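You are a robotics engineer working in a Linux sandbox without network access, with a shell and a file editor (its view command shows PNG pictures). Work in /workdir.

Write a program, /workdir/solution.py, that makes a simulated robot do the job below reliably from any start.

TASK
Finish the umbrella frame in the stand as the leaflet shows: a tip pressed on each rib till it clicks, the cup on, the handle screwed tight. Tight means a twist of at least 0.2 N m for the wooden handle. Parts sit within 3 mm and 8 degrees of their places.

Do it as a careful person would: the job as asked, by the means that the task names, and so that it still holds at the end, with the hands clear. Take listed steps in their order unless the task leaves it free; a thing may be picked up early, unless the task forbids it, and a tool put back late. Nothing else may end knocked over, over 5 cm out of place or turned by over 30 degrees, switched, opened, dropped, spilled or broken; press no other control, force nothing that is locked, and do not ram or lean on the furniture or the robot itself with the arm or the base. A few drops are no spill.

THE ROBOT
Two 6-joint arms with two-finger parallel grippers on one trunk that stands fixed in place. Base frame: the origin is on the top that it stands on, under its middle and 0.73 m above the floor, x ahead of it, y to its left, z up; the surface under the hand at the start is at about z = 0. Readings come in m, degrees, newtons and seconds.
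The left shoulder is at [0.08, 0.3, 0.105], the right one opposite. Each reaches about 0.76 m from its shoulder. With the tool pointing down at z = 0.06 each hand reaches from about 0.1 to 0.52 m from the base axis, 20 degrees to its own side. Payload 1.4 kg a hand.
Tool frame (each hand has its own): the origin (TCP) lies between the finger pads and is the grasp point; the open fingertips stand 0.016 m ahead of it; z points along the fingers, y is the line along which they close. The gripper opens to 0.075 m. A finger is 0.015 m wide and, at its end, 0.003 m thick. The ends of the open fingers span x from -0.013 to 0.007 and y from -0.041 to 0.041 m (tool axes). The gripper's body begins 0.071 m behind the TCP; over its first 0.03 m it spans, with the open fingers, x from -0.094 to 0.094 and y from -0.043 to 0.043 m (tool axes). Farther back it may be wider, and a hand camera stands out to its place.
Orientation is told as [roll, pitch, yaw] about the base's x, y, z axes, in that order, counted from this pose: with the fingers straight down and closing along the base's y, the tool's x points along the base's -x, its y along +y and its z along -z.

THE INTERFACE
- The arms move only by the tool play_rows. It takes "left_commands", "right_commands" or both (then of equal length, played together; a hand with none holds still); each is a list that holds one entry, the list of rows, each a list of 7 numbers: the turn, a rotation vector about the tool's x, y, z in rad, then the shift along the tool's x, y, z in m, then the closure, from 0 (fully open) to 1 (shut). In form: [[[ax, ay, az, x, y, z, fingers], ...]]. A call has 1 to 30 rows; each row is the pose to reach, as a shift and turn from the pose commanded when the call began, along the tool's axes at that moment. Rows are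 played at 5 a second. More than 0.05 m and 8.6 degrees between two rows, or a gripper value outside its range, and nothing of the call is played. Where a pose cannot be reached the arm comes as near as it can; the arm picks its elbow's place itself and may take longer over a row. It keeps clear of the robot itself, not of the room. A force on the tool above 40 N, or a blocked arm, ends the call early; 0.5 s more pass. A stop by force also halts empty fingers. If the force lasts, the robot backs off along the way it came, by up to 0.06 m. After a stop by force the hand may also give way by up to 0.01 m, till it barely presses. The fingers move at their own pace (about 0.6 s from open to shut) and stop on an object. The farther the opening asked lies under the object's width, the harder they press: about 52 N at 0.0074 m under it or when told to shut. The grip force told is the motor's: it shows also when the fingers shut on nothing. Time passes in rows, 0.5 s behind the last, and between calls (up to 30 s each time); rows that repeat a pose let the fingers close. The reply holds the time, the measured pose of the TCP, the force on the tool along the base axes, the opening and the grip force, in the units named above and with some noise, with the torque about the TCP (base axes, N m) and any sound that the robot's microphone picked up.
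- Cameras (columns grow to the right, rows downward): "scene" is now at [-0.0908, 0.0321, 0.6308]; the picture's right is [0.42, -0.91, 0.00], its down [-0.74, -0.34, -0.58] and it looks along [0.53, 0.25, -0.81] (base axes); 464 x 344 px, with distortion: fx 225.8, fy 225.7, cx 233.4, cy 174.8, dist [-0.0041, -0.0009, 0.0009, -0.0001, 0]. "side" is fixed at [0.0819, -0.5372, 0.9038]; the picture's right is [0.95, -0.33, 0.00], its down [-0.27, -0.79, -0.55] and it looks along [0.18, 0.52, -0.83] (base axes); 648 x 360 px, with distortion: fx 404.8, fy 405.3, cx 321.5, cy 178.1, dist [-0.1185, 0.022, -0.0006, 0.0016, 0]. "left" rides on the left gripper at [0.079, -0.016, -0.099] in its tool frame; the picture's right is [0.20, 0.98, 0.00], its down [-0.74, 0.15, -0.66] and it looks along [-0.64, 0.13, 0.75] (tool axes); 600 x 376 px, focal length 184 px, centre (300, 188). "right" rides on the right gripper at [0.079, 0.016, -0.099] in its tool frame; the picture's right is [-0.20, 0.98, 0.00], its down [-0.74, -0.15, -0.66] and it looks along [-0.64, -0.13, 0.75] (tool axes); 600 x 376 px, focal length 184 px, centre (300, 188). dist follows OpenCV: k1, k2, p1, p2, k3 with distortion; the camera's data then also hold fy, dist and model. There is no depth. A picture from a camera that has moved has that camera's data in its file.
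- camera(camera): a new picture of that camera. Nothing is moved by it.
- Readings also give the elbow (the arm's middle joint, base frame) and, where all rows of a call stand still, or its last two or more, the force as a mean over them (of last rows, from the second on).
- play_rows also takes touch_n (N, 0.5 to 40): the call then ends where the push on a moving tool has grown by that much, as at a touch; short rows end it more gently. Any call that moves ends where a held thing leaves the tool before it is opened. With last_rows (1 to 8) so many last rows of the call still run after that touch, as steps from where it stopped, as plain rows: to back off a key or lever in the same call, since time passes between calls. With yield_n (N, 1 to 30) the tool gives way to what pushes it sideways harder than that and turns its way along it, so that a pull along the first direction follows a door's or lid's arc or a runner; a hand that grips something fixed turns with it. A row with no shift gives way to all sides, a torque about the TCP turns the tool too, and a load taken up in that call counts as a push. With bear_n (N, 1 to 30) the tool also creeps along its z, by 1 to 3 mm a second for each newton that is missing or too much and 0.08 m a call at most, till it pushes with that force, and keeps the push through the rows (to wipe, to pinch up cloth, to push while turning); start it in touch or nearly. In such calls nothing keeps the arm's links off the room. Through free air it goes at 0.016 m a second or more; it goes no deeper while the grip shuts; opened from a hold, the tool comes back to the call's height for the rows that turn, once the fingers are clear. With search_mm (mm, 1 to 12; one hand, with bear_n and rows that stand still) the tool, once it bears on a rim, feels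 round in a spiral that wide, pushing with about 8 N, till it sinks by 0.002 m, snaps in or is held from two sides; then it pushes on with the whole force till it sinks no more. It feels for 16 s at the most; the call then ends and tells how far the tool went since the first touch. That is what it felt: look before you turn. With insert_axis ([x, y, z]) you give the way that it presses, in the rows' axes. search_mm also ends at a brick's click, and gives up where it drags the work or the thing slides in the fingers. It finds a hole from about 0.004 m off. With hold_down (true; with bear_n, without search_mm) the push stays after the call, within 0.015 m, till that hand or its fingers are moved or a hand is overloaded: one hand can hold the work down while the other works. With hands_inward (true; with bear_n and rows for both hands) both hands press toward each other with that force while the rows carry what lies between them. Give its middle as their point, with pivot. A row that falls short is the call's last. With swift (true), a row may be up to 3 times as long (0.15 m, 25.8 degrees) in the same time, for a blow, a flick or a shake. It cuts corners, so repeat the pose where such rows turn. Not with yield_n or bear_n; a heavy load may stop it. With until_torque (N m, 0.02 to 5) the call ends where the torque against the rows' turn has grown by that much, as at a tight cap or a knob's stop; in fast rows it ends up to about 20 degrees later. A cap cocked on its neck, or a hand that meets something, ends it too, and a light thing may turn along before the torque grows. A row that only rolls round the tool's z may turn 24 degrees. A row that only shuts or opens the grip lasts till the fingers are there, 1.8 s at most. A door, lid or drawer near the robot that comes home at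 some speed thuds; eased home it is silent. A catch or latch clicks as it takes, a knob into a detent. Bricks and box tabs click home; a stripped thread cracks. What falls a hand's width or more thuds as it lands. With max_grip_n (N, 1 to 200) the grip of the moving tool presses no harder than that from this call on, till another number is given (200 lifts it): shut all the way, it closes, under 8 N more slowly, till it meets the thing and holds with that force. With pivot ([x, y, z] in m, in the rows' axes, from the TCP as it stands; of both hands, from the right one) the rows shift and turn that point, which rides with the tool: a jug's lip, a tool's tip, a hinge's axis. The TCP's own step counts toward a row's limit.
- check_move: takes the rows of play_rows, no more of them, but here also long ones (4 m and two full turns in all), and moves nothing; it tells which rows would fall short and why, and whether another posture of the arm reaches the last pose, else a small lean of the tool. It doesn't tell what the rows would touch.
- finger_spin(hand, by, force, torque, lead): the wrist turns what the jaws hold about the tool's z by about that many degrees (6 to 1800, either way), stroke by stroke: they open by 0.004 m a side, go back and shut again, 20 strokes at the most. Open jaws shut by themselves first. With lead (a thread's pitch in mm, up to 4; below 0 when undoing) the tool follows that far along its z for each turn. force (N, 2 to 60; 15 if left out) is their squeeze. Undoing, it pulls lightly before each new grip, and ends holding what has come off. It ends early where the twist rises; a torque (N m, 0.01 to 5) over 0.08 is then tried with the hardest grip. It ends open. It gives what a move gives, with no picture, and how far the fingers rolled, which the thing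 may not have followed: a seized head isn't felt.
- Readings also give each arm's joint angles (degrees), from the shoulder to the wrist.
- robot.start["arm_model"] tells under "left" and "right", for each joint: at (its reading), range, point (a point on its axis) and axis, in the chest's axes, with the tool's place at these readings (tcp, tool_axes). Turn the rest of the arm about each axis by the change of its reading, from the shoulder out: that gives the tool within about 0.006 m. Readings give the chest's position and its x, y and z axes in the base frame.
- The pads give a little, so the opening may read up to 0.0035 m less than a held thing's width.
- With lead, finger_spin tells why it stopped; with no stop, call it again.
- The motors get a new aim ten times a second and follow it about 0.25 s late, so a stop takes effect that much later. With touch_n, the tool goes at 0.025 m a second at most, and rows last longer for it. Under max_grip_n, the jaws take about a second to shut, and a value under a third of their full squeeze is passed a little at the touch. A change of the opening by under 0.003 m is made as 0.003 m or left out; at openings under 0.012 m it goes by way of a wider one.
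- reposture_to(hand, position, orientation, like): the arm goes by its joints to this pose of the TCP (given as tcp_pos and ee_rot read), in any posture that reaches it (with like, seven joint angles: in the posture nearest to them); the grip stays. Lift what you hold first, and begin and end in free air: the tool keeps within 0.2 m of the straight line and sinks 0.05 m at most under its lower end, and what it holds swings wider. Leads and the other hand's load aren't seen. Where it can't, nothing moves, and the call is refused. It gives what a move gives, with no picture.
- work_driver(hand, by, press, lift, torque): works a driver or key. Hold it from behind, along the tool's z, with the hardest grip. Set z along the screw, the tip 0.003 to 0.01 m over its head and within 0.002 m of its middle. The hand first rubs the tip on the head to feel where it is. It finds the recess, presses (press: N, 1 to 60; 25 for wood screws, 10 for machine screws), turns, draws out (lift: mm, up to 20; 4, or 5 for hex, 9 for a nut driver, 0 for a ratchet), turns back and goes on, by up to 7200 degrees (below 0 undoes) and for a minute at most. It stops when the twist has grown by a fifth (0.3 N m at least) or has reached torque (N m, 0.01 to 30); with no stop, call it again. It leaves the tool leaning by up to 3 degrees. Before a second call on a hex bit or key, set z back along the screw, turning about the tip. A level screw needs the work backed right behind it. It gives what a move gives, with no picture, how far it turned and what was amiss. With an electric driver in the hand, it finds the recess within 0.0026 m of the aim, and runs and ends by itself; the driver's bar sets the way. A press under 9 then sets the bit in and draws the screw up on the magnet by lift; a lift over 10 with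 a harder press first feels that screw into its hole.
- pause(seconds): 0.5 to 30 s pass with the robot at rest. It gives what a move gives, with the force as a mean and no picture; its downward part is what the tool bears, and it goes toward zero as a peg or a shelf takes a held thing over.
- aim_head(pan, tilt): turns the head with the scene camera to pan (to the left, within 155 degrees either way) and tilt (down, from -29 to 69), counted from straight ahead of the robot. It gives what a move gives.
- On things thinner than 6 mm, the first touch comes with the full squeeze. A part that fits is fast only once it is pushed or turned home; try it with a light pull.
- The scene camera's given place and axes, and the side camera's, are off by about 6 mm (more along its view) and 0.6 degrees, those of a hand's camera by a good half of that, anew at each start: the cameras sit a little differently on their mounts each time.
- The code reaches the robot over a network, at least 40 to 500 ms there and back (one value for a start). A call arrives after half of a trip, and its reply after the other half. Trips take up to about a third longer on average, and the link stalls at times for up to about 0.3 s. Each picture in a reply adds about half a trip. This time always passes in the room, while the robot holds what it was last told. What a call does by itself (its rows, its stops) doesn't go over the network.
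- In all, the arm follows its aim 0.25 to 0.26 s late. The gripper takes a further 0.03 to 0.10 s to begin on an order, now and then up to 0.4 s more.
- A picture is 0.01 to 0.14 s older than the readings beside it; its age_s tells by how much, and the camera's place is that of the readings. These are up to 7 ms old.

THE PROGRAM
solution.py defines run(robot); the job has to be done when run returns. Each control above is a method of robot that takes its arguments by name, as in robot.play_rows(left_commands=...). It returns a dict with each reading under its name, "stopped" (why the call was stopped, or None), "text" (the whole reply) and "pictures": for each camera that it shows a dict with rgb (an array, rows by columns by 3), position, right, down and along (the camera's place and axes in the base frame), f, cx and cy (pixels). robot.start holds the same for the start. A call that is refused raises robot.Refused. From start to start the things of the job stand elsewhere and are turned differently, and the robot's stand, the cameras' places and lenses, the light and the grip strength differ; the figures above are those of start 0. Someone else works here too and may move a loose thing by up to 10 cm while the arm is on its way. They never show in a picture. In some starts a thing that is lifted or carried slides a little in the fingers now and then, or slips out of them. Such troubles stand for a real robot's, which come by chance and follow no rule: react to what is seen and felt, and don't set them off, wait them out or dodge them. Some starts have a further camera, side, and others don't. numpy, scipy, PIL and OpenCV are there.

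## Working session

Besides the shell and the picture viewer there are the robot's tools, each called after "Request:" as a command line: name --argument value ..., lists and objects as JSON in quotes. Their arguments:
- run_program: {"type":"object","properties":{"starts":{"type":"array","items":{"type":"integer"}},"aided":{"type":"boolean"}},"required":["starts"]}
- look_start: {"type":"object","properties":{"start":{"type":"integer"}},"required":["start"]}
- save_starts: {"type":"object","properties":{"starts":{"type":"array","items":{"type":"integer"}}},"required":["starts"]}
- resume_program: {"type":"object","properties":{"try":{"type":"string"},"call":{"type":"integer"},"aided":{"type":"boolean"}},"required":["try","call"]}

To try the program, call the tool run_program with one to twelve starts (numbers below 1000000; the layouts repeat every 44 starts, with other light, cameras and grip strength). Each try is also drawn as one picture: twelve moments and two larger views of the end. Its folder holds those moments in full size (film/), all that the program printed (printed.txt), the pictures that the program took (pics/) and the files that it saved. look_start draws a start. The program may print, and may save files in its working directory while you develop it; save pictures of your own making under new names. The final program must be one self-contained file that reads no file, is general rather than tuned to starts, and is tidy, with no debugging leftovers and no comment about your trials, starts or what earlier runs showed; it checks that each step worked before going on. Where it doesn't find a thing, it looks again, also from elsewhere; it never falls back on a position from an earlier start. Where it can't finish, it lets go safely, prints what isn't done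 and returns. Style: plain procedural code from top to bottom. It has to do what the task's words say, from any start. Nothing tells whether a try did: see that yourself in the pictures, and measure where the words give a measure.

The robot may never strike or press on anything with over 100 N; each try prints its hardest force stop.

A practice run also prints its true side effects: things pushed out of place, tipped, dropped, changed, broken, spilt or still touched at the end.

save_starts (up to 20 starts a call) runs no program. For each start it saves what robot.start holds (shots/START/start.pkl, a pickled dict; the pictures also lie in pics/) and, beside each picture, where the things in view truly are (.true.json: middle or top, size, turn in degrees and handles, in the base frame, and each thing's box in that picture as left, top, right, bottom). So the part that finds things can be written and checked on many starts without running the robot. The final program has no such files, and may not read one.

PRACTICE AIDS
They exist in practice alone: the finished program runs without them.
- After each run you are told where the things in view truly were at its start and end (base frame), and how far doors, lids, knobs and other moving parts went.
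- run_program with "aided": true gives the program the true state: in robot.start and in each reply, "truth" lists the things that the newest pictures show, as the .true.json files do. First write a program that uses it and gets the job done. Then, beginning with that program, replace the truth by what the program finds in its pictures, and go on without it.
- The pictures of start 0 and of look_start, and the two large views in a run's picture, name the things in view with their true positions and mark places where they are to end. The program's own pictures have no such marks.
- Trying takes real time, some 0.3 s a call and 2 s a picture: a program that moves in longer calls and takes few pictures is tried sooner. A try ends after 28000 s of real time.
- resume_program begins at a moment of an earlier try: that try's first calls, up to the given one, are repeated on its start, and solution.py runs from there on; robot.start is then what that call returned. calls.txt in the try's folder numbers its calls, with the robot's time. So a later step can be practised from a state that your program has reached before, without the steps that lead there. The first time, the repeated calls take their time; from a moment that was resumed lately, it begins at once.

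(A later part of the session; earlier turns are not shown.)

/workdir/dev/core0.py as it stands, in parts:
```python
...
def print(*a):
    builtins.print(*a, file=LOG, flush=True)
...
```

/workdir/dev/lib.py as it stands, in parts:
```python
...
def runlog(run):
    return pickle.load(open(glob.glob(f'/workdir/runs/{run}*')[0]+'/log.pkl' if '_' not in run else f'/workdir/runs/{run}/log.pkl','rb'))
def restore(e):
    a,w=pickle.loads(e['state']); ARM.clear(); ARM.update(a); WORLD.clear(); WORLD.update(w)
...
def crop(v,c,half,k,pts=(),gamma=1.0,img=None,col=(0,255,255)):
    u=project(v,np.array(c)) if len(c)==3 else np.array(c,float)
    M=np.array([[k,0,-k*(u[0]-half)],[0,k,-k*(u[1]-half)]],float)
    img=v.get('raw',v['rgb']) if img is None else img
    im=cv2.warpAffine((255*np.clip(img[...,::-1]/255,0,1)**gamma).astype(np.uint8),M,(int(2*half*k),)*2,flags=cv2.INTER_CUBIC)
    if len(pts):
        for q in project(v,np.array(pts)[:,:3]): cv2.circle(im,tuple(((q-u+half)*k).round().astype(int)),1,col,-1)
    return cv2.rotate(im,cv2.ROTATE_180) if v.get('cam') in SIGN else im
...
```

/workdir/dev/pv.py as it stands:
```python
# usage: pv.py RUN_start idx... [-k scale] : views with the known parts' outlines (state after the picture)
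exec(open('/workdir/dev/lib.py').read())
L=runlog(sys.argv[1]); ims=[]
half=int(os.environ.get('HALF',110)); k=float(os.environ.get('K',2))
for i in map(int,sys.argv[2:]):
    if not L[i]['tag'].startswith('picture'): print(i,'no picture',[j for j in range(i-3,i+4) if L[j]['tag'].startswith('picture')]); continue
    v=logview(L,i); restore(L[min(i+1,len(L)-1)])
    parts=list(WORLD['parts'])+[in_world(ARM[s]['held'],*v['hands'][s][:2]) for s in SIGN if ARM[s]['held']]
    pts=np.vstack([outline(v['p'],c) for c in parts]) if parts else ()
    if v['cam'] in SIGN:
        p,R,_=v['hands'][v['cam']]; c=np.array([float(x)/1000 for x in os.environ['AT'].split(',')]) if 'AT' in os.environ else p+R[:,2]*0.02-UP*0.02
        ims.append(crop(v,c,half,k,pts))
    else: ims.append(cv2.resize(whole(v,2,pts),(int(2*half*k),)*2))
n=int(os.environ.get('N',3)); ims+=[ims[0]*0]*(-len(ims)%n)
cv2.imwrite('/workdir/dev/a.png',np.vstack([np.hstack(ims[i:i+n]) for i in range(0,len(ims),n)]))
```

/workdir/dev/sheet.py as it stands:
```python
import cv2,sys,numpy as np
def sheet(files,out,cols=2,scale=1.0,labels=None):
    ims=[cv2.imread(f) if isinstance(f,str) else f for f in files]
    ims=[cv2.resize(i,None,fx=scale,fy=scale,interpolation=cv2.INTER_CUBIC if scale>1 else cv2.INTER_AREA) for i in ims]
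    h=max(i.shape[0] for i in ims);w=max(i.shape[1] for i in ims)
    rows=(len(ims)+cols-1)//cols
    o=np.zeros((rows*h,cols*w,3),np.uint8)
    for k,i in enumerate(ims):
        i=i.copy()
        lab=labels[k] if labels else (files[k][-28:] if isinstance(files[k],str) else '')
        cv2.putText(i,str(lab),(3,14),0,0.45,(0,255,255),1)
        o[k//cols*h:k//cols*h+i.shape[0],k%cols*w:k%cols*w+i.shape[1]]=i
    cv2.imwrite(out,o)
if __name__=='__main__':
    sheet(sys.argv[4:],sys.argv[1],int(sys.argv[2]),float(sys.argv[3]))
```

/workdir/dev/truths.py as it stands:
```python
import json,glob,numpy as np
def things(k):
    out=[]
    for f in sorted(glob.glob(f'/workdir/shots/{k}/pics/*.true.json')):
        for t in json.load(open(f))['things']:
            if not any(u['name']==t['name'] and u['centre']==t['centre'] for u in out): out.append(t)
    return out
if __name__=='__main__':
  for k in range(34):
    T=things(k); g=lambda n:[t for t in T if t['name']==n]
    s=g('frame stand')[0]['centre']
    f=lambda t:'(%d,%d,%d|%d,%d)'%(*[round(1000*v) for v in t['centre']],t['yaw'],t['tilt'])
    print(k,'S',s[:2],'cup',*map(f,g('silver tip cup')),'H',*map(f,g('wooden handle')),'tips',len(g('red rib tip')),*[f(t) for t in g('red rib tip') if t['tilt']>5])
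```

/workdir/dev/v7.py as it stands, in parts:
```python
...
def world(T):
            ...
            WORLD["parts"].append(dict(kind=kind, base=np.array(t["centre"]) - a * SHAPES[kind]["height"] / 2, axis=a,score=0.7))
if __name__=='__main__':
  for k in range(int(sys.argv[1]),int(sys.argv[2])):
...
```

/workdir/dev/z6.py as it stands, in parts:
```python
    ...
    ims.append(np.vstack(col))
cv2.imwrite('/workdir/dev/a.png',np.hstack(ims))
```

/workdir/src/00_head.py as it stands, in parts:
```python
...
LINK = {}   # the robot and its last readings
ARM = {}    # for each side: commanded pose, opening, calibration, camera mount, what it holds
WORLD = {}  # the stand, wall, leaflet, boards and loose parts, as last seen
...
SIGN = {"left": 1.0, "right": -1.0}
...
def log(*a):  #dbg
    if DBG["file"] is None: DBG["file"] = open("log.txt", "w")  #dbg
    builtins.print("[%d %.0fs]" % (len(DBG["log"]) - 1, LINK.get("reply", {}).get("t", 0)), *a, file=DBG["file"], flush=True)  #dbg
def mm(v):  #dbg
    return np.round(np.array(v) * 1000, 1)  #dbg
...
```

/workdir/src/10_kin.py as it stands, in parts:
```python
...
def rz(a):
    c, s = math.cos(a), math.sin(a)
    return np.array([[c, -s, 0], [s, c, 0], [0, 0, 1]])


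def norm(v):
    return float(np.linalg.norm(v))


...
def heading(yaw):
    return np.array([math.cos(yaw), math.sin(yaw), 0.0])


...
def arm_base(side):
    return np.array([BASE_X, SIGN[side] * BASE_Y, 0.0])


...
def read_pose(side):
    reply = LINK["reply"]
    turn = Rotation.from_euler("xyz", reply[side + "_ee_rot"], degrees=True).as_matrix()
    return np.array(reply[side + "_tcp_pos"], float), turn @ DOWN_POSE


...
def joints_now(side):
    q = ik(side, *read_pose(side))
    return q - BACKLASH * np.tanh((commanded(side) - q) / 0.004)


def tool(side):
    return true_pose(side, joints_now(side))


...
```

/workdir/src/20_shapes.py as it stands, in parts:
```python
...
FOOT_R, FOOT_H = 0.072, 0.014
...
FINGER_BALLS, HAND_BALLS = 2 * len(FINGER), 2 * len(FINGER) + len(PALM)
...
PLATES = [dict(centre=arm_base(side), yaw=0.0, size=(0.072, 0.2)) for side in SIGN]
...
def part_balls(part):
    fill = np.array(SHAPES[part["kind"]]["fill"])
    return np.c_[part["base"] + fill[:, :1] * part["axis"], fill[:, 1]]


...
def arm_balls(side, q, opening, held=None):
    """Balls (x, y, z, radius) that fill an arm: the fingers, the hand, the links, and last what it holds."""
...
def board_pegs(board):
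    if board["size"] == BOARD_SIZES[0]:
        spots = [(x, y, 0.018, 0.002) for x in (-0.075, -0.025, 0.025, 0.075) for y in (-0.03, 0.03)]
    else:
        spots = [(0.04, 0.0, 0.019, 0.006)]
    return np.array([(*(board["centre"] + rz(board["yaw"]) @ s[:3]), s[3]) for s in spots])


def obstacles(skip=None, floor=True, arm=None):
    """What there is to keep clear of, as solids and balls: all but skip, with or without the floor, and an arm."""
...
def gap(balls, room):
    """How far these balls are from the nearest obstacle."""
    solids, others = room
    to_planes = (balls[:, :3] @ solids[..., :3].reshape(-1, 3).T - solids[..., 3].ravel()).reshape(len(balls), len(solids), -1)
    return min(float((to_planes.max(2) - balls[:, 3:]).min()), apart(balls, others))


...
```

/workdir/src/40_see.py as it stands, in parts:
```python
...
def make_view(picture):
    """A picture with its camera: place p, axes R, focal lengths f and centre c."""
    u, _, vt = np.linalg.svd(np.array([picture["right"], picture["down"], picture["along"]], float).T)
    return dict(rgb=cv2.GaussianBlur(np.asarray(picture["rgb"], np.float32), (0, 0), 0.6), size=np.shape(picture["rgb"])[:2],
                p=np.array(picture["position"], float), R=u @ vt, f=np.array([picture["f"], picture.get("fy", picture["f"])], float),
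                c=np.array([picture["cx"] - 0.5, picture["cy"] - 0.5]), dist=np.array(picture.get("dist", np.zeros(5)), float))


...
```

```bash
cd /workdir && cat > dev/v8.py <<'E'
exec(open('/workdir/dev/v7.py').read().split("if __name__")[0])
def topview(c,half=0.09,px=420,extra=()):
    im=np.full((px,px,3),(130,160,135),np.uint8); k=px/2/half
    P=lambda p:(int(px/2-(p[1]-c[1])*k),int(px/2-(p[0]-c[0])*k))
    for b in WORLD['boards']+PLATES:
        pts=np.array([P(b['centre']+rz(b['yaw'])@[sx*b['size'][0]/2,sy*b['size'][1]/2,0]) for sx,sy in((1,1),(1,-1),(-1,-1),(-1,1))])
        cv2.fillPoly(im,[pts],(90,150,200) if b in WORLD['boards'][:0] or any(b is x for x in WORLD['boards']) else (60,60,60))
    for b in WORLD['boards']:
        for s in board_pegs(b): cv2.circle(im,P(s),max(1,int(s[3]*k)),(0,0,0),-1)
    cv2.circle(im,P(WORLD['stand']),int(FOOT_R*k),(130,90,70),-1); cv2.circle(im,P([0,0]),int(0.052*k),(60,60,60),-1)
    for s in SIGN: cv2.circle(im,P(arm_base(s)),int(0.04*k),(20,20,20),-1)
    co,y=WORLD['leaflet']; cv2.fillPoly(im,[np.array([P(co),P(co+heading(y-math.pi/2)*0.42),P(co+heading(y-math.pi/2)*0.42+heading(y)*0.2),P(co+heading(y)*0.2)])],(230,230,230))
    for p in WORLD['parts']:
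        for s in part_balls(p): cv2.circle(im,P(s),int(s[3]*k),{'tip':(0,0,200),'cup':(200,200,200),'handle':(30,60,110)}[p['kind']],-1)
    for a,b,col in extra: cv2.arrowedLine(im,P(a),P(b),col,2)
    return im
if __name__=='__main__':
  ims=[]
  for k,x,y in [(0,174,170),(1,108,273),(2,473,235),(7,272,169),(8,471,171),(10,555,38),(15,626,-1),(30,231,269),(31,364,99),(32,63,43),(25,60,20),(3,376,-211)]:
    world(things(k)); c=np.array([x,y,0])/1000; im=topview(c,px=320)
    t=min([t for t in things(k) if 'tip' in t['name'] and 'board' not in t['name']],key=lambda t:norm(np.array(t['centre'])[:2]-c[:2]))
    cv2.putText(im,f"{k} z{t['centre'][2]*1000:.0f} tilt{t['tilt']}",(5,18),0,0.6,(255,255,255),2); ims.append(im)
  cv2.imwrite('/workdir/dev/a.png',np.vstack([np.hstack(ims[i:i+4]) for i in range(0,12,4)]))
E
python3 dev/v8.py
```

```text
(no output)
```

View /workdir/dev/a.png

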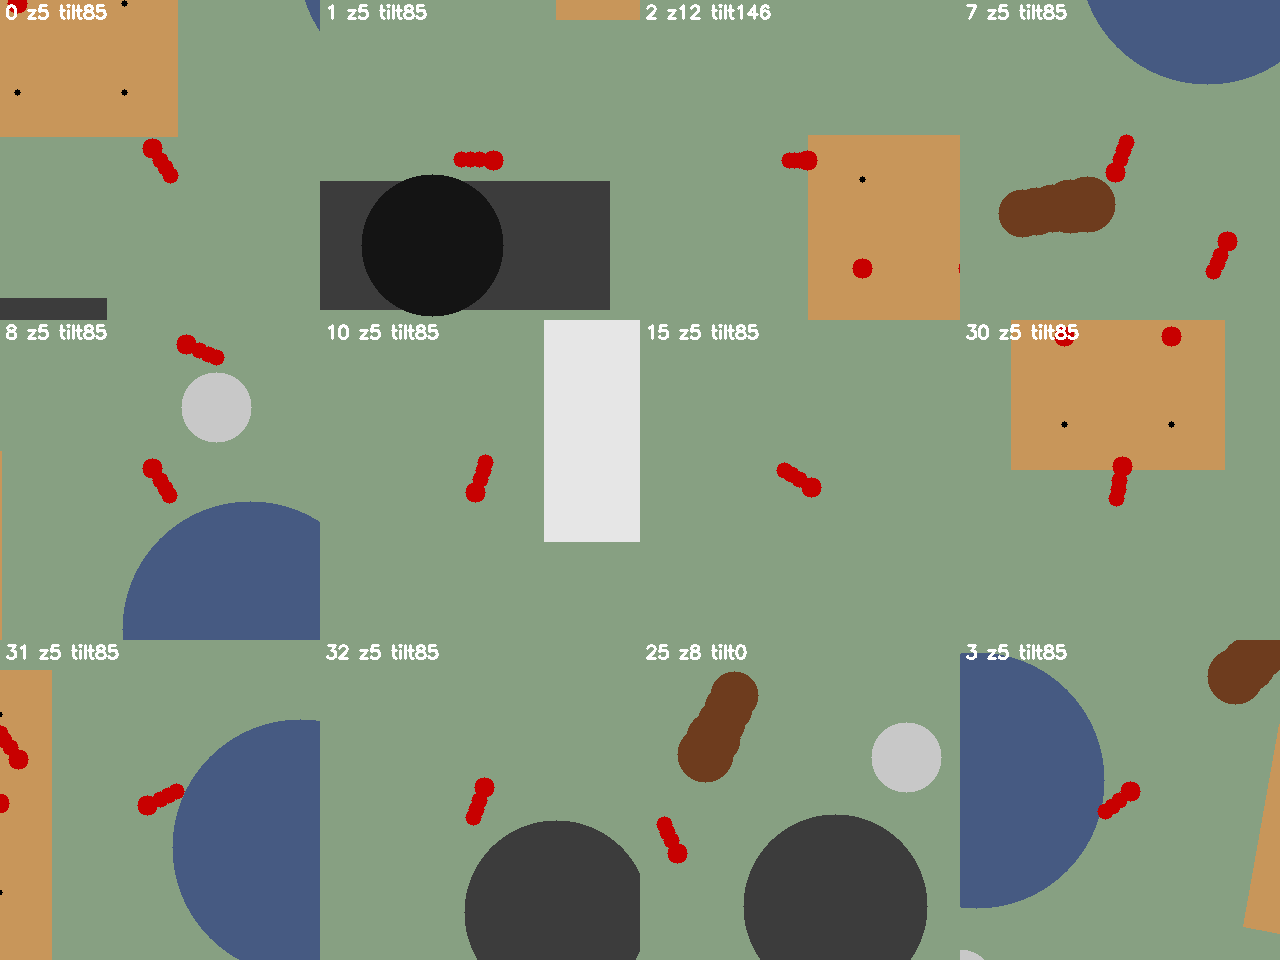

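```bash
cd /workdir && ls shots/30 shots/30/pics; cat > dev/v9.py <<'E'
exec(open('/workdir/dev/v7.py').read().split("if __name__")[0])
ims=[]
for k,x,y in [(0,174,170),(1,108,273),(2,473,235),(30,231,269),(32,63,43),(7,272,169)]:
    S=pickle.load(open(f'/workdir/shots/{k}/start.pkl','rb')); c=np.array([x,y,6])/1000
    t=min([t for t in things(k) if 'tip' in t['name'] and 'board' not in t['name']],key=lambda t:norm(np.array(t['centre'])[:2]-c[:2])); print(k,t)
    row=[]
    for cam in ('scene','side','left'):
        if cam in S['pictures']:
            v=make_view(S['pictures'][cam]); v['raw']=np.asarray(S['pictures'][cam]['rgb']); v['cam']=cam
            row.append(crop(v,c,26,4))
        else: row.append(np.zeros((208,208,3),np.uint8))
    ims.append(np.vstack(row))
cv2.imwrite('/workdir/dev/a.png',np.hstack(ims))
E
python3 dev/v9.py
```

```text
shots/30:
pics
start.pkl

shots/30/pics:
000_left.json
000_left.png
000_left.true.json
000_right.json
000_right.png
000_right.true.json
000_scene.json
000_scene.png
000_scene.true.json
000_side.json
000_side.png
000_side.true.json
0 {'name': 'red rib tip', 'centre': [0.174, 0.17, 0.005], 'size': [0.012, 0.012, 0.027], 'yaw': -145.0, 'tilt': 85, 'foot_top_z': [-0.004, 0.014]}
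1 {'name': 'red rib tip', 'centre': [0.108, 0.273, 0.005], 'size': [0.012, 0.012, 0.027], 'yaw': 89.0, 'tilt': 85, 'foot_top_z': [-0.002, 0.012]}
2 {'name': 'red rib tip', 'centre': [0.473, 0.235, 0.012], 'size': [0.012, 0.012, 0.027], 'yaw': 90.0, 'tilt': 146, 'foot_top_z': [-0.002, 0.027], 'box': [248, 168, 257, 178]}
30 {'name': 'red rib tip', 'centre': [0.231, 0.269, 0.005], 'size': [0.012, 0.012, 0.027], 'yaw': 169.0, 'tilt': 85, 'foot_top_z': [-0.004, 0.014]}
32 {'name': 'red rib tip', 'centre': [0.063, 0.043, 0.005], 'size': [0.012, 0.012, 0.027], 'yaw': 159.0, 'tilt': 85, 'foot_top_z': [-0.002, 0.012]}
7 {'name': 'red rib tip', 'centre': [0.272, 0.169, 0.005], 'size': [0.012, 0.012, 0.027], 'yaw': -19.0, 'tilt': 85, 'foot_top_z': [-0.004, 0.014]}
```

View /workdir/dev/a.png

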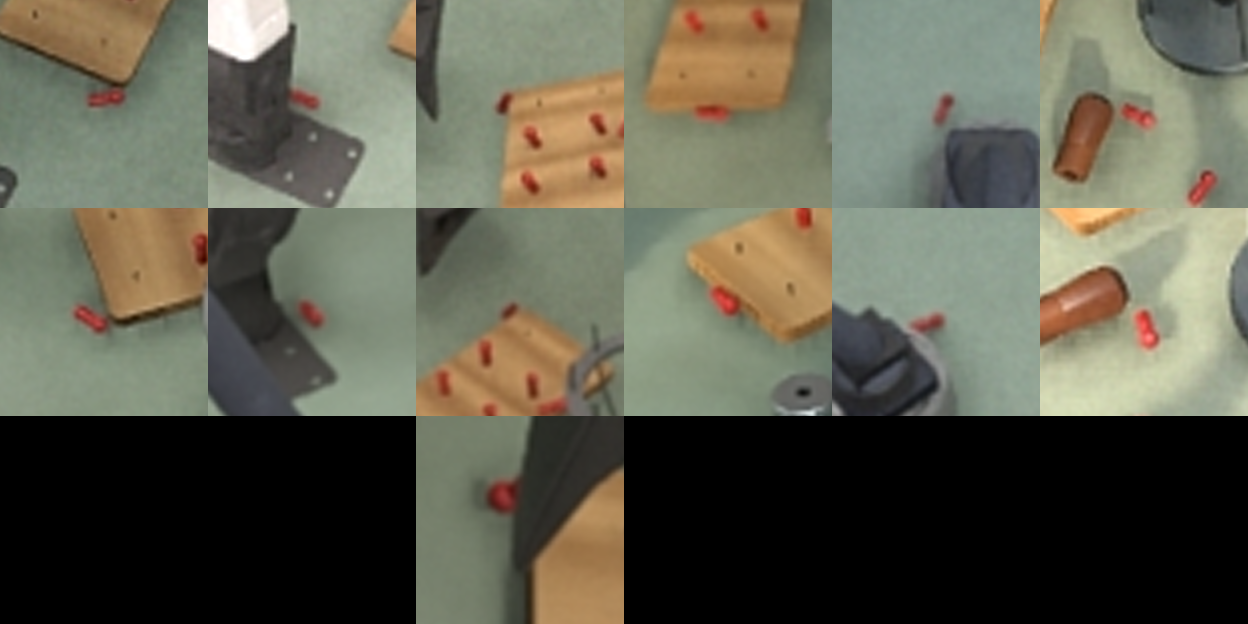

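```bash
cd /workdir && W=160 P="." dev/sm 033 6 484 660 | grep -v -E "locate|settle|refine|PLAN" | sed -e 's/ s0.* err / err /'; echo; W=160 P="." dev/sm 033 5 338 398 | grep -v -E "locate|refine|PLAN" | sed -e 's/ s0.* err / err /'
```

```text
[484 818s] sits left tip 7 [ 0.2 -0. 0.2] [0.64] | true [0.5 0.5 0.7] 1
[484 818s] === MOUNTED tip 7
[487 822s] board moved [-0.5 2.5 0. ] 0
[487 822s] PICK cup [ 414. -183. 20.] yaw 39 tilt 1 err [-11.5 -9.6 11.8] 0 right m1.01 d1.01 skew 0 lean 40 open 60.0 back True
[492 833s] again cup [ 413. -174. 13.] yaw 37 tilt 1 err [-11.9 -0.2 5.4] 0 [0.29] 1.0 moved [-0.4 9.4 -6.3]
[495 840s] come down True [9.6 0.2 6.5] [-1.7, -0.3, 7.4]
[497 842s] again cup [ 414. -170. 11.] yaw 38 tilt 1 err [-11.7 3.8 3.2] 0 [0.29] 0.99 moved [ 0.2 4. -2.2]
[497 842s] between: miss [-13.4 -3.8 -1.1]
[501 850s] come down True [10.8 1.1 9.1] [-2.3, -0.6, 8.2]
[503 852s] again cup [ 414. -169. 11.] yaw 43 tilt 0 err [-11.7 4.2 3. ] 0 [0.31] 0.98 moved [-0.1 0.5 -0.2]
[503 852s] between: miss [-14.8 0.5 -0.5]
[508 863s] come down True [12. 1.6 9.4] [-2.5, -1.0, 6.9]
[510 865s] again cup [ 414. -169. 13.] yaw 11 tilt 1 err [-11.5 4.3 5.4] 0 [0.27] 0.47 moved [0.3 0. 2.3]
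[510 865s] between: miss [-14. 1.4 1.7]
[515 871s] board moved [ 7. -2. 0.] -1
[515 871s] PICK cup [ 427. -174. 8.] yaw -122 tilt 0 err [ 2. -0.7 -0.2] 0 right m1.01 d1.01 skew 0 lean 40 open 60.0 back True
[518 876s] again cup [ 424. -172. 8.] yaw 104 tilt 0 err [-1.8 1.2 -0.2] 0 [0.28] 0.84 moved [-3.8 1.9 0.1]
[521 883s] come down True [-0.7 0.3 0.1] [-0.2, -2.9, 6.6]
[523 884s] again cup [ 424. -170. 18.] yaw 96 tilt 1 err [-1.7 3. 10. ] 0 [0.23] 0.15 moved [ 0.1 1.8 10.2]
[528 892s] board moved [-2. 2.5 0. ] 0
[528 892s] PICK cup [ 416. -175. 15.] yaw 18 tilt 1 err [-9.6 -1.2 6.8] 0 right m1.01 d1.01 skew 0 lean 40 open 60.0 back True
[531 896s] again cup [ 420. -178. 12.] yaw -21 tilt 1 err [-5.7 -4.2 3.6] 0 [0.3] 1.0 moved [ 3.9 -3.1 -3.2]
[534 904s] come down True [ 3. 1.5 -1.5] [-0.5, -1.2, 3.9]
[536 905s] again cup [ 422. -182. 3.] yaw 1 tilt 1 err [-2.8 -8.7 -5.3] 0 [0.13] 0.0 moved [ 2.9 -4.5 -8.9]
[541 912s] board moved [ 1. -0.5 0. ] 0
[541 912s] PICK cup [ 411. -176. 20.] yaw 23 tilt 1 err [-13.9 -2.8 11.8] 0 right m1.01 d1.01 skew 0 lean 40 open 60.0 back True
[544 916s] again cup [ 419. -183. 13.] yaw -15 tilt 2 err [-6.3 -9.4 4.8] 0 [0.17] 0.99 moved [ 7.6 -6.6 -7. ]
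[547 923s] come down False [0.6 0.7 0.5] [0.1, -0.8, 1.4]
[548 923s] again cup [ 425. -185. 22.] yaw 1 tilt 2 err [ -0. -11.8 13.9] 0 [0.23] 0.17 moved [ 6.3 -2.4 9.1]
[550 926s] PICK cup [ 411. -176. 20.] yaw 23 tilt 1 err [-13.9 -2.8 11.8] 0 left m0.70 d0.70 skew 0 lean 40 open 60.0 back False
[556 942s] again cup [ 412. -174. 16.] yaw -14 tilt 2 err [-13.1 -0.3 8.1] 0 [0.3] 1.0 moved [ 0.8 2.5 -3.7]
[562 958s] come down True [ 2. -5.6 7. ] [-4.2, 5.6, 2.0]
[564 960s] again cup [ 413. -173. 16.] yaw -13 tilt 2 err [-12.7 0.4 8.2] 0 [0.24] 0.7 moved [0.4 0.8 0.2]
[564 960s] between: miss [-8.3 -7.3 -1.9]
[571 977s] come down True [ 0.8 -4.4 6.2] [-5.1, 6.6, 1.4]
[573 979s] again cup [ 412. -172. 18.] yaw -44 tilt 1 err [-13.4 1.2 10.5] 0 [0.26] 0.33 moved [-0.7 0.8 2.3]
[573 979s] between: miss [-7.3 -5.9 0. ]
[578 990s] come down True [ 1.1 -4.1 4.4] [-4.4, 5.8, 0.5]
[580 992s] again cup [ 408. -171. 15.] yaw -69 tilt 1 err [-17.6 2.2 6.8] 0 [0.26] 0.3 moved [-4.2 1. -3.7]
[580 992s] between: miss [-8.9 -4.2 2.5]
[589 1011s] board moved [ 2.5 -3.5 0. ] 0
[589 1011s] PICK cup [ 411. -179. 20.] yaw 0 tilt 1 err [-14.4 -5.5 12. ] 0 right m0.51 d0.51 skew 0 lean 40 open 60.0 back True
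[592 1014s] again cup [ 410. -178. 15.] yaw 2 tilt 2 err [-15.3 -4. 6.7] 0 [0.3] 1.0 moved [-0.9 1.5 -5.3]
[596 1024s] come down True [6.7 2.7 5.5] [-1.5, -0.7, 5.7]
[598 1026s] again cup [ 405. -171. 10.] yaw 0 tilt 2 err [-20.7 2.3 2.1] 0 [0.25] 0.33 moved [-5.4 6.3 -4.5]
[598 1026s] between: miss [-9.9 -9.1 2. ]
[603 1037s] come down True [10.2 3.3 4.8] [-2.2, -0.8, 6.1]
[605 1038s] again cup [ 408. -176. 23.] yaw 7 tilt 3 err [-16.8 -2. 14.9] 0 [0.29] 0.89 moved [ 3.9 -4.3 12.8]
[605 1038s] between: miss [ 0.6 3.3 15.8]
[609 1047s] come down True [ 1.3 0.3 -3.4] [0.0, -0.1, 1.9]
[611 1048s] again cup [ 409. -182. 23.] yaw 6 tilt 3 err [-16. -8.4 15.2] 0 [0.26] 0.77 moved [ 0.8 -6.4 0.3]
[611 1048s] between: miss [-2.7 5.8 2.6]
[618 1060s] board moved [2.5 1. 0. ] -1
[618 1060s] PICK cup [ 425. -174. 8.] yaw 173 tilt 0 err [-0.1 -0.1 0. ] 0 right m0.61 d0.61 skew 13 lean 40 open 52.0 back True
[621 1065s] again cup [ 422. -173. 8.] yaw -106 tilt 1 err [-2.8 0.2 -0.2] 0 [0.28] 1.0 moved [-2.7 0.3 -0.2]
[624 1072s] come down True [-0.7 0.1 1. ] [-0.1, -2.4, 8.2]
[626 1074s] again cup [ 423. -173. 7.] yaw -114 tilt 1 err [-2.4 0.2 -1.2] 0 [0.29] 0.68 moved [ 0.5 0. -1. ]
[626 1074s] between: miss [-0.4 1.4 -0.9]
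[629 1079s] hover right stud 0.81 yaw 36 lean 39 [38. 15. 58. 68. 90. 6.]
[632 1085s] watch left [0.84, 0.81, 0.67] 22
[636 1090s] held [ 0.3 -3.3 14. ] [-0.0109 0.0879 0.9961] [0.52 0.55] in tool [ 6. -0.6 13.7] 41 | true [ 0.2 -0.6 0.9] 6
[643 1105s] held [ 1. -1.4 -11.3] [0.0017 0.0691 0.9976] [0.51 0.43] in tool [ 6.2 -0.5 13.8] 41 | true [-0. 0.1 0.7] 5
[649 1118s] held [ 0.5 -1.5 -11. ] [-0.0027 0.0708 0.9975] [0.49 0.38] in tool [ 5.8 -0.6 14. ] 41 | true [0.5 0.1 1. ] 4
[656 1126s] held [ 0.6 -0.3 -30.5] [-0.0285 0.0415 0.9987] [0.51 0.47] in tool [ 5.6 -1.4 13.5] 41 | true [0.4 0.1 1.5] 4
[660 1132s] sits left cup stud [0.3 0.2 0.3] [0.46] | true [0.3 0.1 0.8] 0
[660 1132s] === MOUNTED cup stud

[338 579s] sits right tip 2 [0.1 0.1 0.2] [0.74] | true [0. 0.1 0.7] 1
[338 579s] === MOUNTED tip 2
[341 587s] PICK tip [263. 128. 5.] yaw -176 tilt 86 err [-4.9 -2.5 0.2] 85 left m0.52 d0.52 skew 0 lean 52 open 31.6 back True
[347 604s] again tip [266. 128. 4.] yaw -174 tilt 86 err [-1.2 -2.2 -1.5] 85 [0.43] 1.0 moved [ 3.7 0.1 -1.6]
[349 609s] settle [-1.3 0.9 -0.1] [ 0.7 0.8 0.8 -0.8 1.1 0.8]
[350 612s] settle [-0.8 0.1 0.6] [ 0.8 1.1 0.8 -0.9 1.3 0.8]
[351 614s] come down True [ 1. -2.8 6.2] [-8.6, 2.1, 14.9]
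[353 616s] again tip [266. 128. 3.] yaw -174 tilt 86 err [-1.6 -2.1 -2. ] 85 [0.4] 1.0 moved [-0.5 0.1 -0.5]
[353 616s] between: miss [ 5.2 3.3 -4.9]
[356 622s] settle [-0.8 1.3 -1.4] [ 0.8 0.6 0.8 -0.9 1.3 0.4]
[357 625s] settle [ 0.3 -0. 0.6] [ 1. 1.1 0.8 -0.9 1.3 1.1]
[358 628s] come down True [ 1.2 -1.9 6.5] [-3.8, 4.0, 16.9]
[360 630s] again tip [266. 128. 3.] yaw -174 tilt 86 err [-1.3 -1.9 -2.2] 85 [0.41] 1.0 moved [ 0.3 0.1 -0.1]
[360 630s] between: miss [ 5. 2.2 -5.1]
[363 636s] settle [-1. -0.1 0.3] [ 0.5 0.9 0.8 -1.1 1.1 0.4]
[364 639s] come down True [ 0.9 -2.6 6.7] [-9.4, 3.2, 18.3]
[366 640s] again tip [266. 128. 3.] yaw -174 tilt 86 err [-1.5 -2.3 -2. ] 85 [0.43] 1.0 moved [-0.2 -0.4 0.2]
[366 640s] between: miss [ 5. 2.7 -5.1]
[379 674s] PICK tip [265. 130. 5.] yaw -176 tilt 86 err [-2.9 -0.7 0.1] 85 left m0.51 d0.51 skew 13 lean 59 open 33.1 back True
[383 686s] again tip [266. 129. 4.] yaw -174 tilt 86 err [-1.9 -1.6 -0.9] 85 [0.35] 1.0 moved [ 1. -1. -1.]
[385 691s] settle [ 0.4 1.4 -1.9] [ 0.8 0.4 0.7 -0.8 0.9 0.8]
[386 694s] settle [ 0.1 -0.5 0.4] [ 0.7 0.8 0.6 -0.6 1. 0.7]
[387 696s] come down True [-1.3 -0.1 4.8] [-9.1, 1.5, 14.8]
[389 698s] again tip [266. 129. 2.] yaw -174 tilt 86 err [-1.9 -1.6 -3. ] 85 [0.33] 1.0 moved [ 0.1 -0.2 -2.1]
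[389 698s] between: miss [-0. 0.2 -2.7]
[392 704s] settle [ 0.6 -0.4 1.5] [ 1. 1.1 0.8 -0.9 1.3 1. ]
[393 706s] come down True [-1.5 0.7 1.9] [-7.4, 1.2, 13.5]
[395 708s] again tip [266. 129. -0.] yaw -173 tilt 86 err [-1.7 -1.6 -5.1] 85 [0.33] 1.0 moved [ 0.2 0. -2.1]
[395 708s] between: miss [-0.1 -0.6 -2.9]
[398 714s] hover left 3 0.82 yaw 324 lean 58 [ 37. -34. 116. 40. 90. 4.]
```

```bash
cd /workdir && HALF=150 K=1.4 python3 dev/pv.py 033_start5 347 353 389 395; ls runs/033_start5/film; python3 - <<'E'
import pickle,numpy as np
L=pickle.load(open('/workdir/runs/033_start5/log.pkl','rb'))
for i in (349,350,351,352,387,393):
    e=L[i]; print(i,e['tag'],e.get('left_tcp_pos'),e.get('left_ee_rot'),e.get('left_wrist_force'),e.get('left_moment'),e.get('left_joint angles'))
E
```

```text
00_0s.png
01_37s.png
02_94s.png
03_138s.png
04_196s.png
05_305s.png
06_430s.png
07_663s.png
08_778s.png
09_913s.png
10_1127s.png
11_1288s.png
349 move [0.2527, 0.1322, 0.0227] [0.0, 34.8, -175.9] [2.1, 0.6, 0.7] [0.04, 0.06, -0.05] [70.7, -9.0, 0.0, 151.8, 26.9, 123.4, -108.3]
350 move [0.2532, 0.1314, 0.0234] [0.6, 34.8, -175.4] [0.9, 0.1, 1.9] [0.08, 0.09, -0.01] [70.6, -9.3, 0.0, 151.8, 26.7, 123.3, -108.2]
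351 move [0.256, 0.1298, 0.0168] [0.5, 37.7, -175.6] [-8.6, 2.1, 14.9] [-0.03, 0.69, -0.06] [71.5, -6.2, 0.0, 153.5, 21.5, 126.2, -107.9]
352 move [0.2561, 0.1297, 0.0172] [0.6, 37.7, -175.6] [-2.1, 0.2, 2.3] [-0.01, -0.02, 0.01] [71.5, -6.3, 0.0, 153.4, 21.6, 126.2, -107.9]
387 move [0.2536, 0.1328, 0.0204] [13.4, 25.9, -156.5] [-9.1, 1.5, 14.8] [0.29, 0.3, 0.13] [66.3, -11.6, 0.0, 150.6, 26.1, 115.1, -96.7]
393 move [0.2534, 0.1335, 0.0202] [13.0, 26.0, -156.7] [-7.4, 1.2, 13.5] [0.25, 0.3, 0.13] [66.4, -11.5, 0.0, 150.4, 26.5, 115.3, -96.6]
```

View /workdir/dev/a.png

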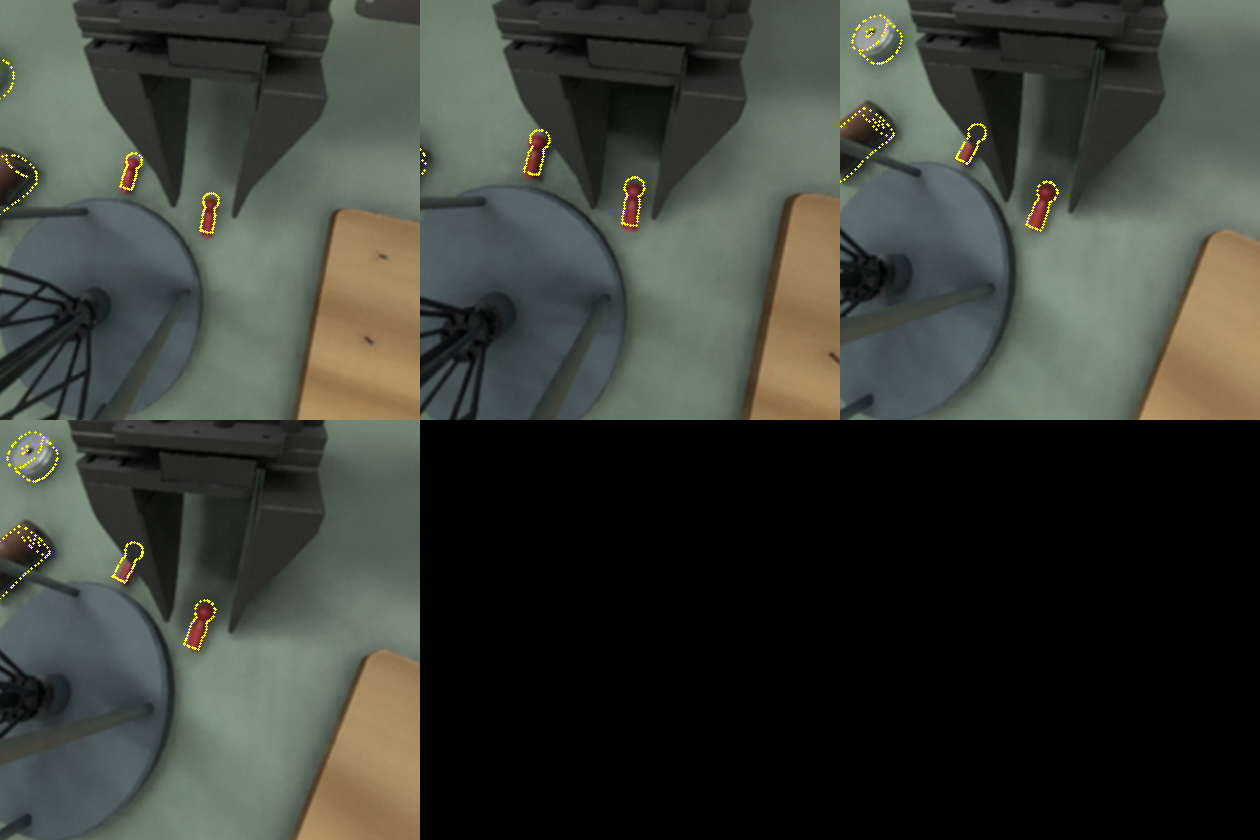

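```bash
cd /workdir && cat > /tmp/t.py <<'E'
exec(open('/workdir/dev/lib.py').read())
L=runlog('033_start5')
for i in (351,387):
    restore(L[i]); LINK['reply']=L[i]
    q=joints_now('left'); p,R=tool('left'); print(mm(p),mm(read_pose('left')[0]),R.round(2), np.degrees(ARM['left']['cal'][:6]),mm(ARM['left']['cal'][6:]))
    B=arm_balls('left',q,ARM['left']['opening']); room=obstacles()
    g=np.array([gap(b[None],room) for b in B])
    for k in np.argsort(g)[:5]: print(k,FINGER_BALLS,HAND_BALLS,mm(B[k]),mm(g[k]))
    for k in np.argsort(g[FINGER_BALLS:])[:3]+FINGER_BALLS: print(k,mm(B[k]),mm(g[k]))
    print('cam',mm(p+R@ARM['left']['mount'][0]), mm(WORLD['stand']))
E
python3 /tmp/t.py
```

```text
[257.2 124.5  19.1] [256.  129.8  16.8] [[ 0.79  0.05  0.61]
 [ 0.04 -1.    0.03]
 [ 0.61 -0.   -0.79]] [-0.2151  0.0095 -0.2283 -0.118  -0.1686 -1.3938] [ 0.  -3.   0.3  1.  -0.7 -0.2]
1 60 79 [265.4 107.6   6.3   1.5] 4.8
31 60 79 [263.6 142.1   6.4   1.5] 4.9
0 60 79 [270.9 107.9  10.6   1.5] 5.0
3 60 79 [257.9 106.9   7.5   1.8] 5.7
33 60 79 [256.1 142.1   7.5   1.8] 5.7
60 [149.8  83.9  28.   17. ] 11.0
61 [148.  118.8  28.1  17. ] 11.1
62 [146.2 153.8  28.1  17. ] 11.1
cam [258.5 143.1 153.6] [341.7  69.3   0. ]
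[255.1 127.9  22.8] [253.6 132.8  20.4] [[ 0.83  0.27  0.48]
 [ 0.34 -0.94 -0.05]
 [ 0.44  0.2  -0.87]] [-0.2151  0.0095 -0.2283 -0.118  -0.1686 -1.3938] [ 0.  -3.   0.3  1.  -0.7 -0.2]
31 60 79 [255.5 143.5   5.5   1.5] 4.0
33 60 79 [248.4 142.3   8.    1.8] 6.2
30 60 79 [261.3 145.8   8.6   1.5] 7.1
0 60 79 [271.2 111.9  16.    1.5] 7.4
36 60 79 [239.4 140.9  11.1   2.3] 8.8
62 [142.4 137.   44.7  17. ] 27.7
77 [274.1 170.1 152.1  18. ] 30.1
61 [152.  104.1  51.8  17. ] 34.8
cam [269.1 179.1 147.8] [341.7  69.3   0. ]
```

```bash
cd /workdir && cat > dev/stand.py <<'E'
import pickle,sys,numpy as np
for run in sys.argv[1:]:
    L=pickle.load(open(f'/workdir/runs/{run}/log.pkl','rb')); last={}
    for i,e in enumerate(L):
        for t in e.get('truth',[]):
            if t['name'] in('frame stand','tip board','handle board','tipping leaflet'):
                v=(tuple(t['centre']),t['yaw'])
                if t['name'] in last and v!=last[t['name']]: print(run,i,e['tag'],t['name'],v)
                last[t['name']]=v
E
python3 dev/stand.py 033_start4 033_start5 033_start6; W=160 P="step|stroke|STOP" dev/sm 033 4 700 726;  W=160 P="step|stroke|STOP" dev/sm 033 5 645 726
```

```text
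033_start4 148 move tip board ((0.337, 0.171, 0.01), -90.0)
033_start4 310 move frame stand ((0.335, -0.032, 0.105), -92.0)
033_start4 328 move tip board ((0.338, 0.171, 0.01), -90.0)
033_start4 342 move tip board ((0.339, 0.171, 0.01), -90.0)
033_start4 549 move handle board ((0.341, -0.222, 0.012), -105.0)
033_start4 680 move frame stand ((0.335, -0.032, 0.105), -93.0)
033_start5 102 move tip board ((0.336, 0.271, 0.01), -90.0)
033_start6 60 move tip board ((0.386, 0.171, 0.01), -90.0)
033_start6 495 move handle board ((0.395, -0.233, 0.012), -93.0)
033_start6 501 move handle board ((0.397, -0.233, 0.012), -93.0)
033_start6 504 move handle board ((0.396, -0.233, 0.012), -93.0)
033_start6 508 move handle board ((0.398, -0.233, 0.012), -93.0)
033_start6 537 move handle board ((0.398, -0.234, 0.012), -93.0)
033_start6 561 move handle board ((0.398, -0.233, 0.012), -93.0)
033_start6 562 move handle board ((0.399, -0.235, 0.012), -93.0)
033_start6 571 move handle board ((0.4, -0.236, 0.012), -93.0)
033_start6 572 move handle board ((0.401, -0.236, 0.012), -93.0)
033_start6 579 move handle board ((0.401, -0.236, 0.012), -94.0)
033_start6 581 move handle board ((0.401, -0.236, 0.012), -93.0)
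033_start6 596 move handle board ((0.403, -0.236, 0.012), -94.0)
033_start6 603 move handle board ((0.405, -0.235, 0.012), -94.0)
033_start6 702 move frame stand ((0.388, -0.03, 0.105), -90.0)
033_start6 706 move frame stand ((0.387, -0.03, 0.105), -90.0)
[703 1104s] stroke 100 0.09 0.0302 ([0.335, -0.032, 0.225], -83.0, 0)
[708 1116s] STOP stopped in row 9 (right hand): the torque grew by the amount asked; the commanded pose is now the measured one []
[708 1116s] stroke 53 -0.22 0.0306 ([0.335, -0.032, 0.225], -136.0, 0)
[709 1117s] step [0.04, -0.08, 0.2] ([0.335, -0.032, 0.225], -136.0, 0)
[710 1118s] step [0.06, 0.03, 0.28] ([0.335, -0.032, 0.225], -139.0, 0)
[711 1119s] step [0.15, 0.1, 0.35] ([0.335, -0.032, 0.225], -142.0, 0)
[712 1120s] step [0.19, 0.08, 0.41] ([0.335, -0.032, 0.225], -144.0, 0)
[713 1121s] step [0.1, 0.05, 0.42] ([0.335, -0.032, 0.225], -145.0, 0)
[714 1122s] step [0.01, -0.06, 0.29] ([0.335, -0.032, 0.225], -145.0, 0)
[715 1123s] step [0.05, 0.07, 0.43] ([0.335, -0.032, 0.225], -146.0, 0)
[716 1124s] step [0.08, 0.07, 0.52] ([0.335, -0.032, 0.225], -147.0, 0)
[645 1247s] stroke 100 0.1 0.0304 ([0.337, 0.07, 0.225], -92.0, 0)
[650 1260s] STOP stopped in row 9 (left hand): the torque grew by the amount asked; the commanded pose is now the measured one []
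[650 1260s] stroke 52 -0.21 0.0304 ([0.337, 0.07, 0.225], -144.0, 0)
[651 1261s] step [0.08, -0.05, 0.23] ([0.337, 0.07, 0.225], -143.0, 0)
[652 1263s] step [0.05, -0.06, 0.27] ([0.337, 0.07, 0.225], -146.0, 0)
[653 1264s] step [0.12, -0.05, 0.31] ([0.337, 0.07, 0.225], -148.0, 0)
[654 1265s] step [0.16, -0.18, 0.39] ([0.337, 0.07, 0.225], -151.0, 0)
[655 1266s] step [0.08, -0.11, 0.45] ([0.337, 0.07, 0.225], -153.0, 0)
[656 1268s] step [0.08, -0.24, 0.52] ([0.337, 0.07, 0.225], -156.0, 0)
```

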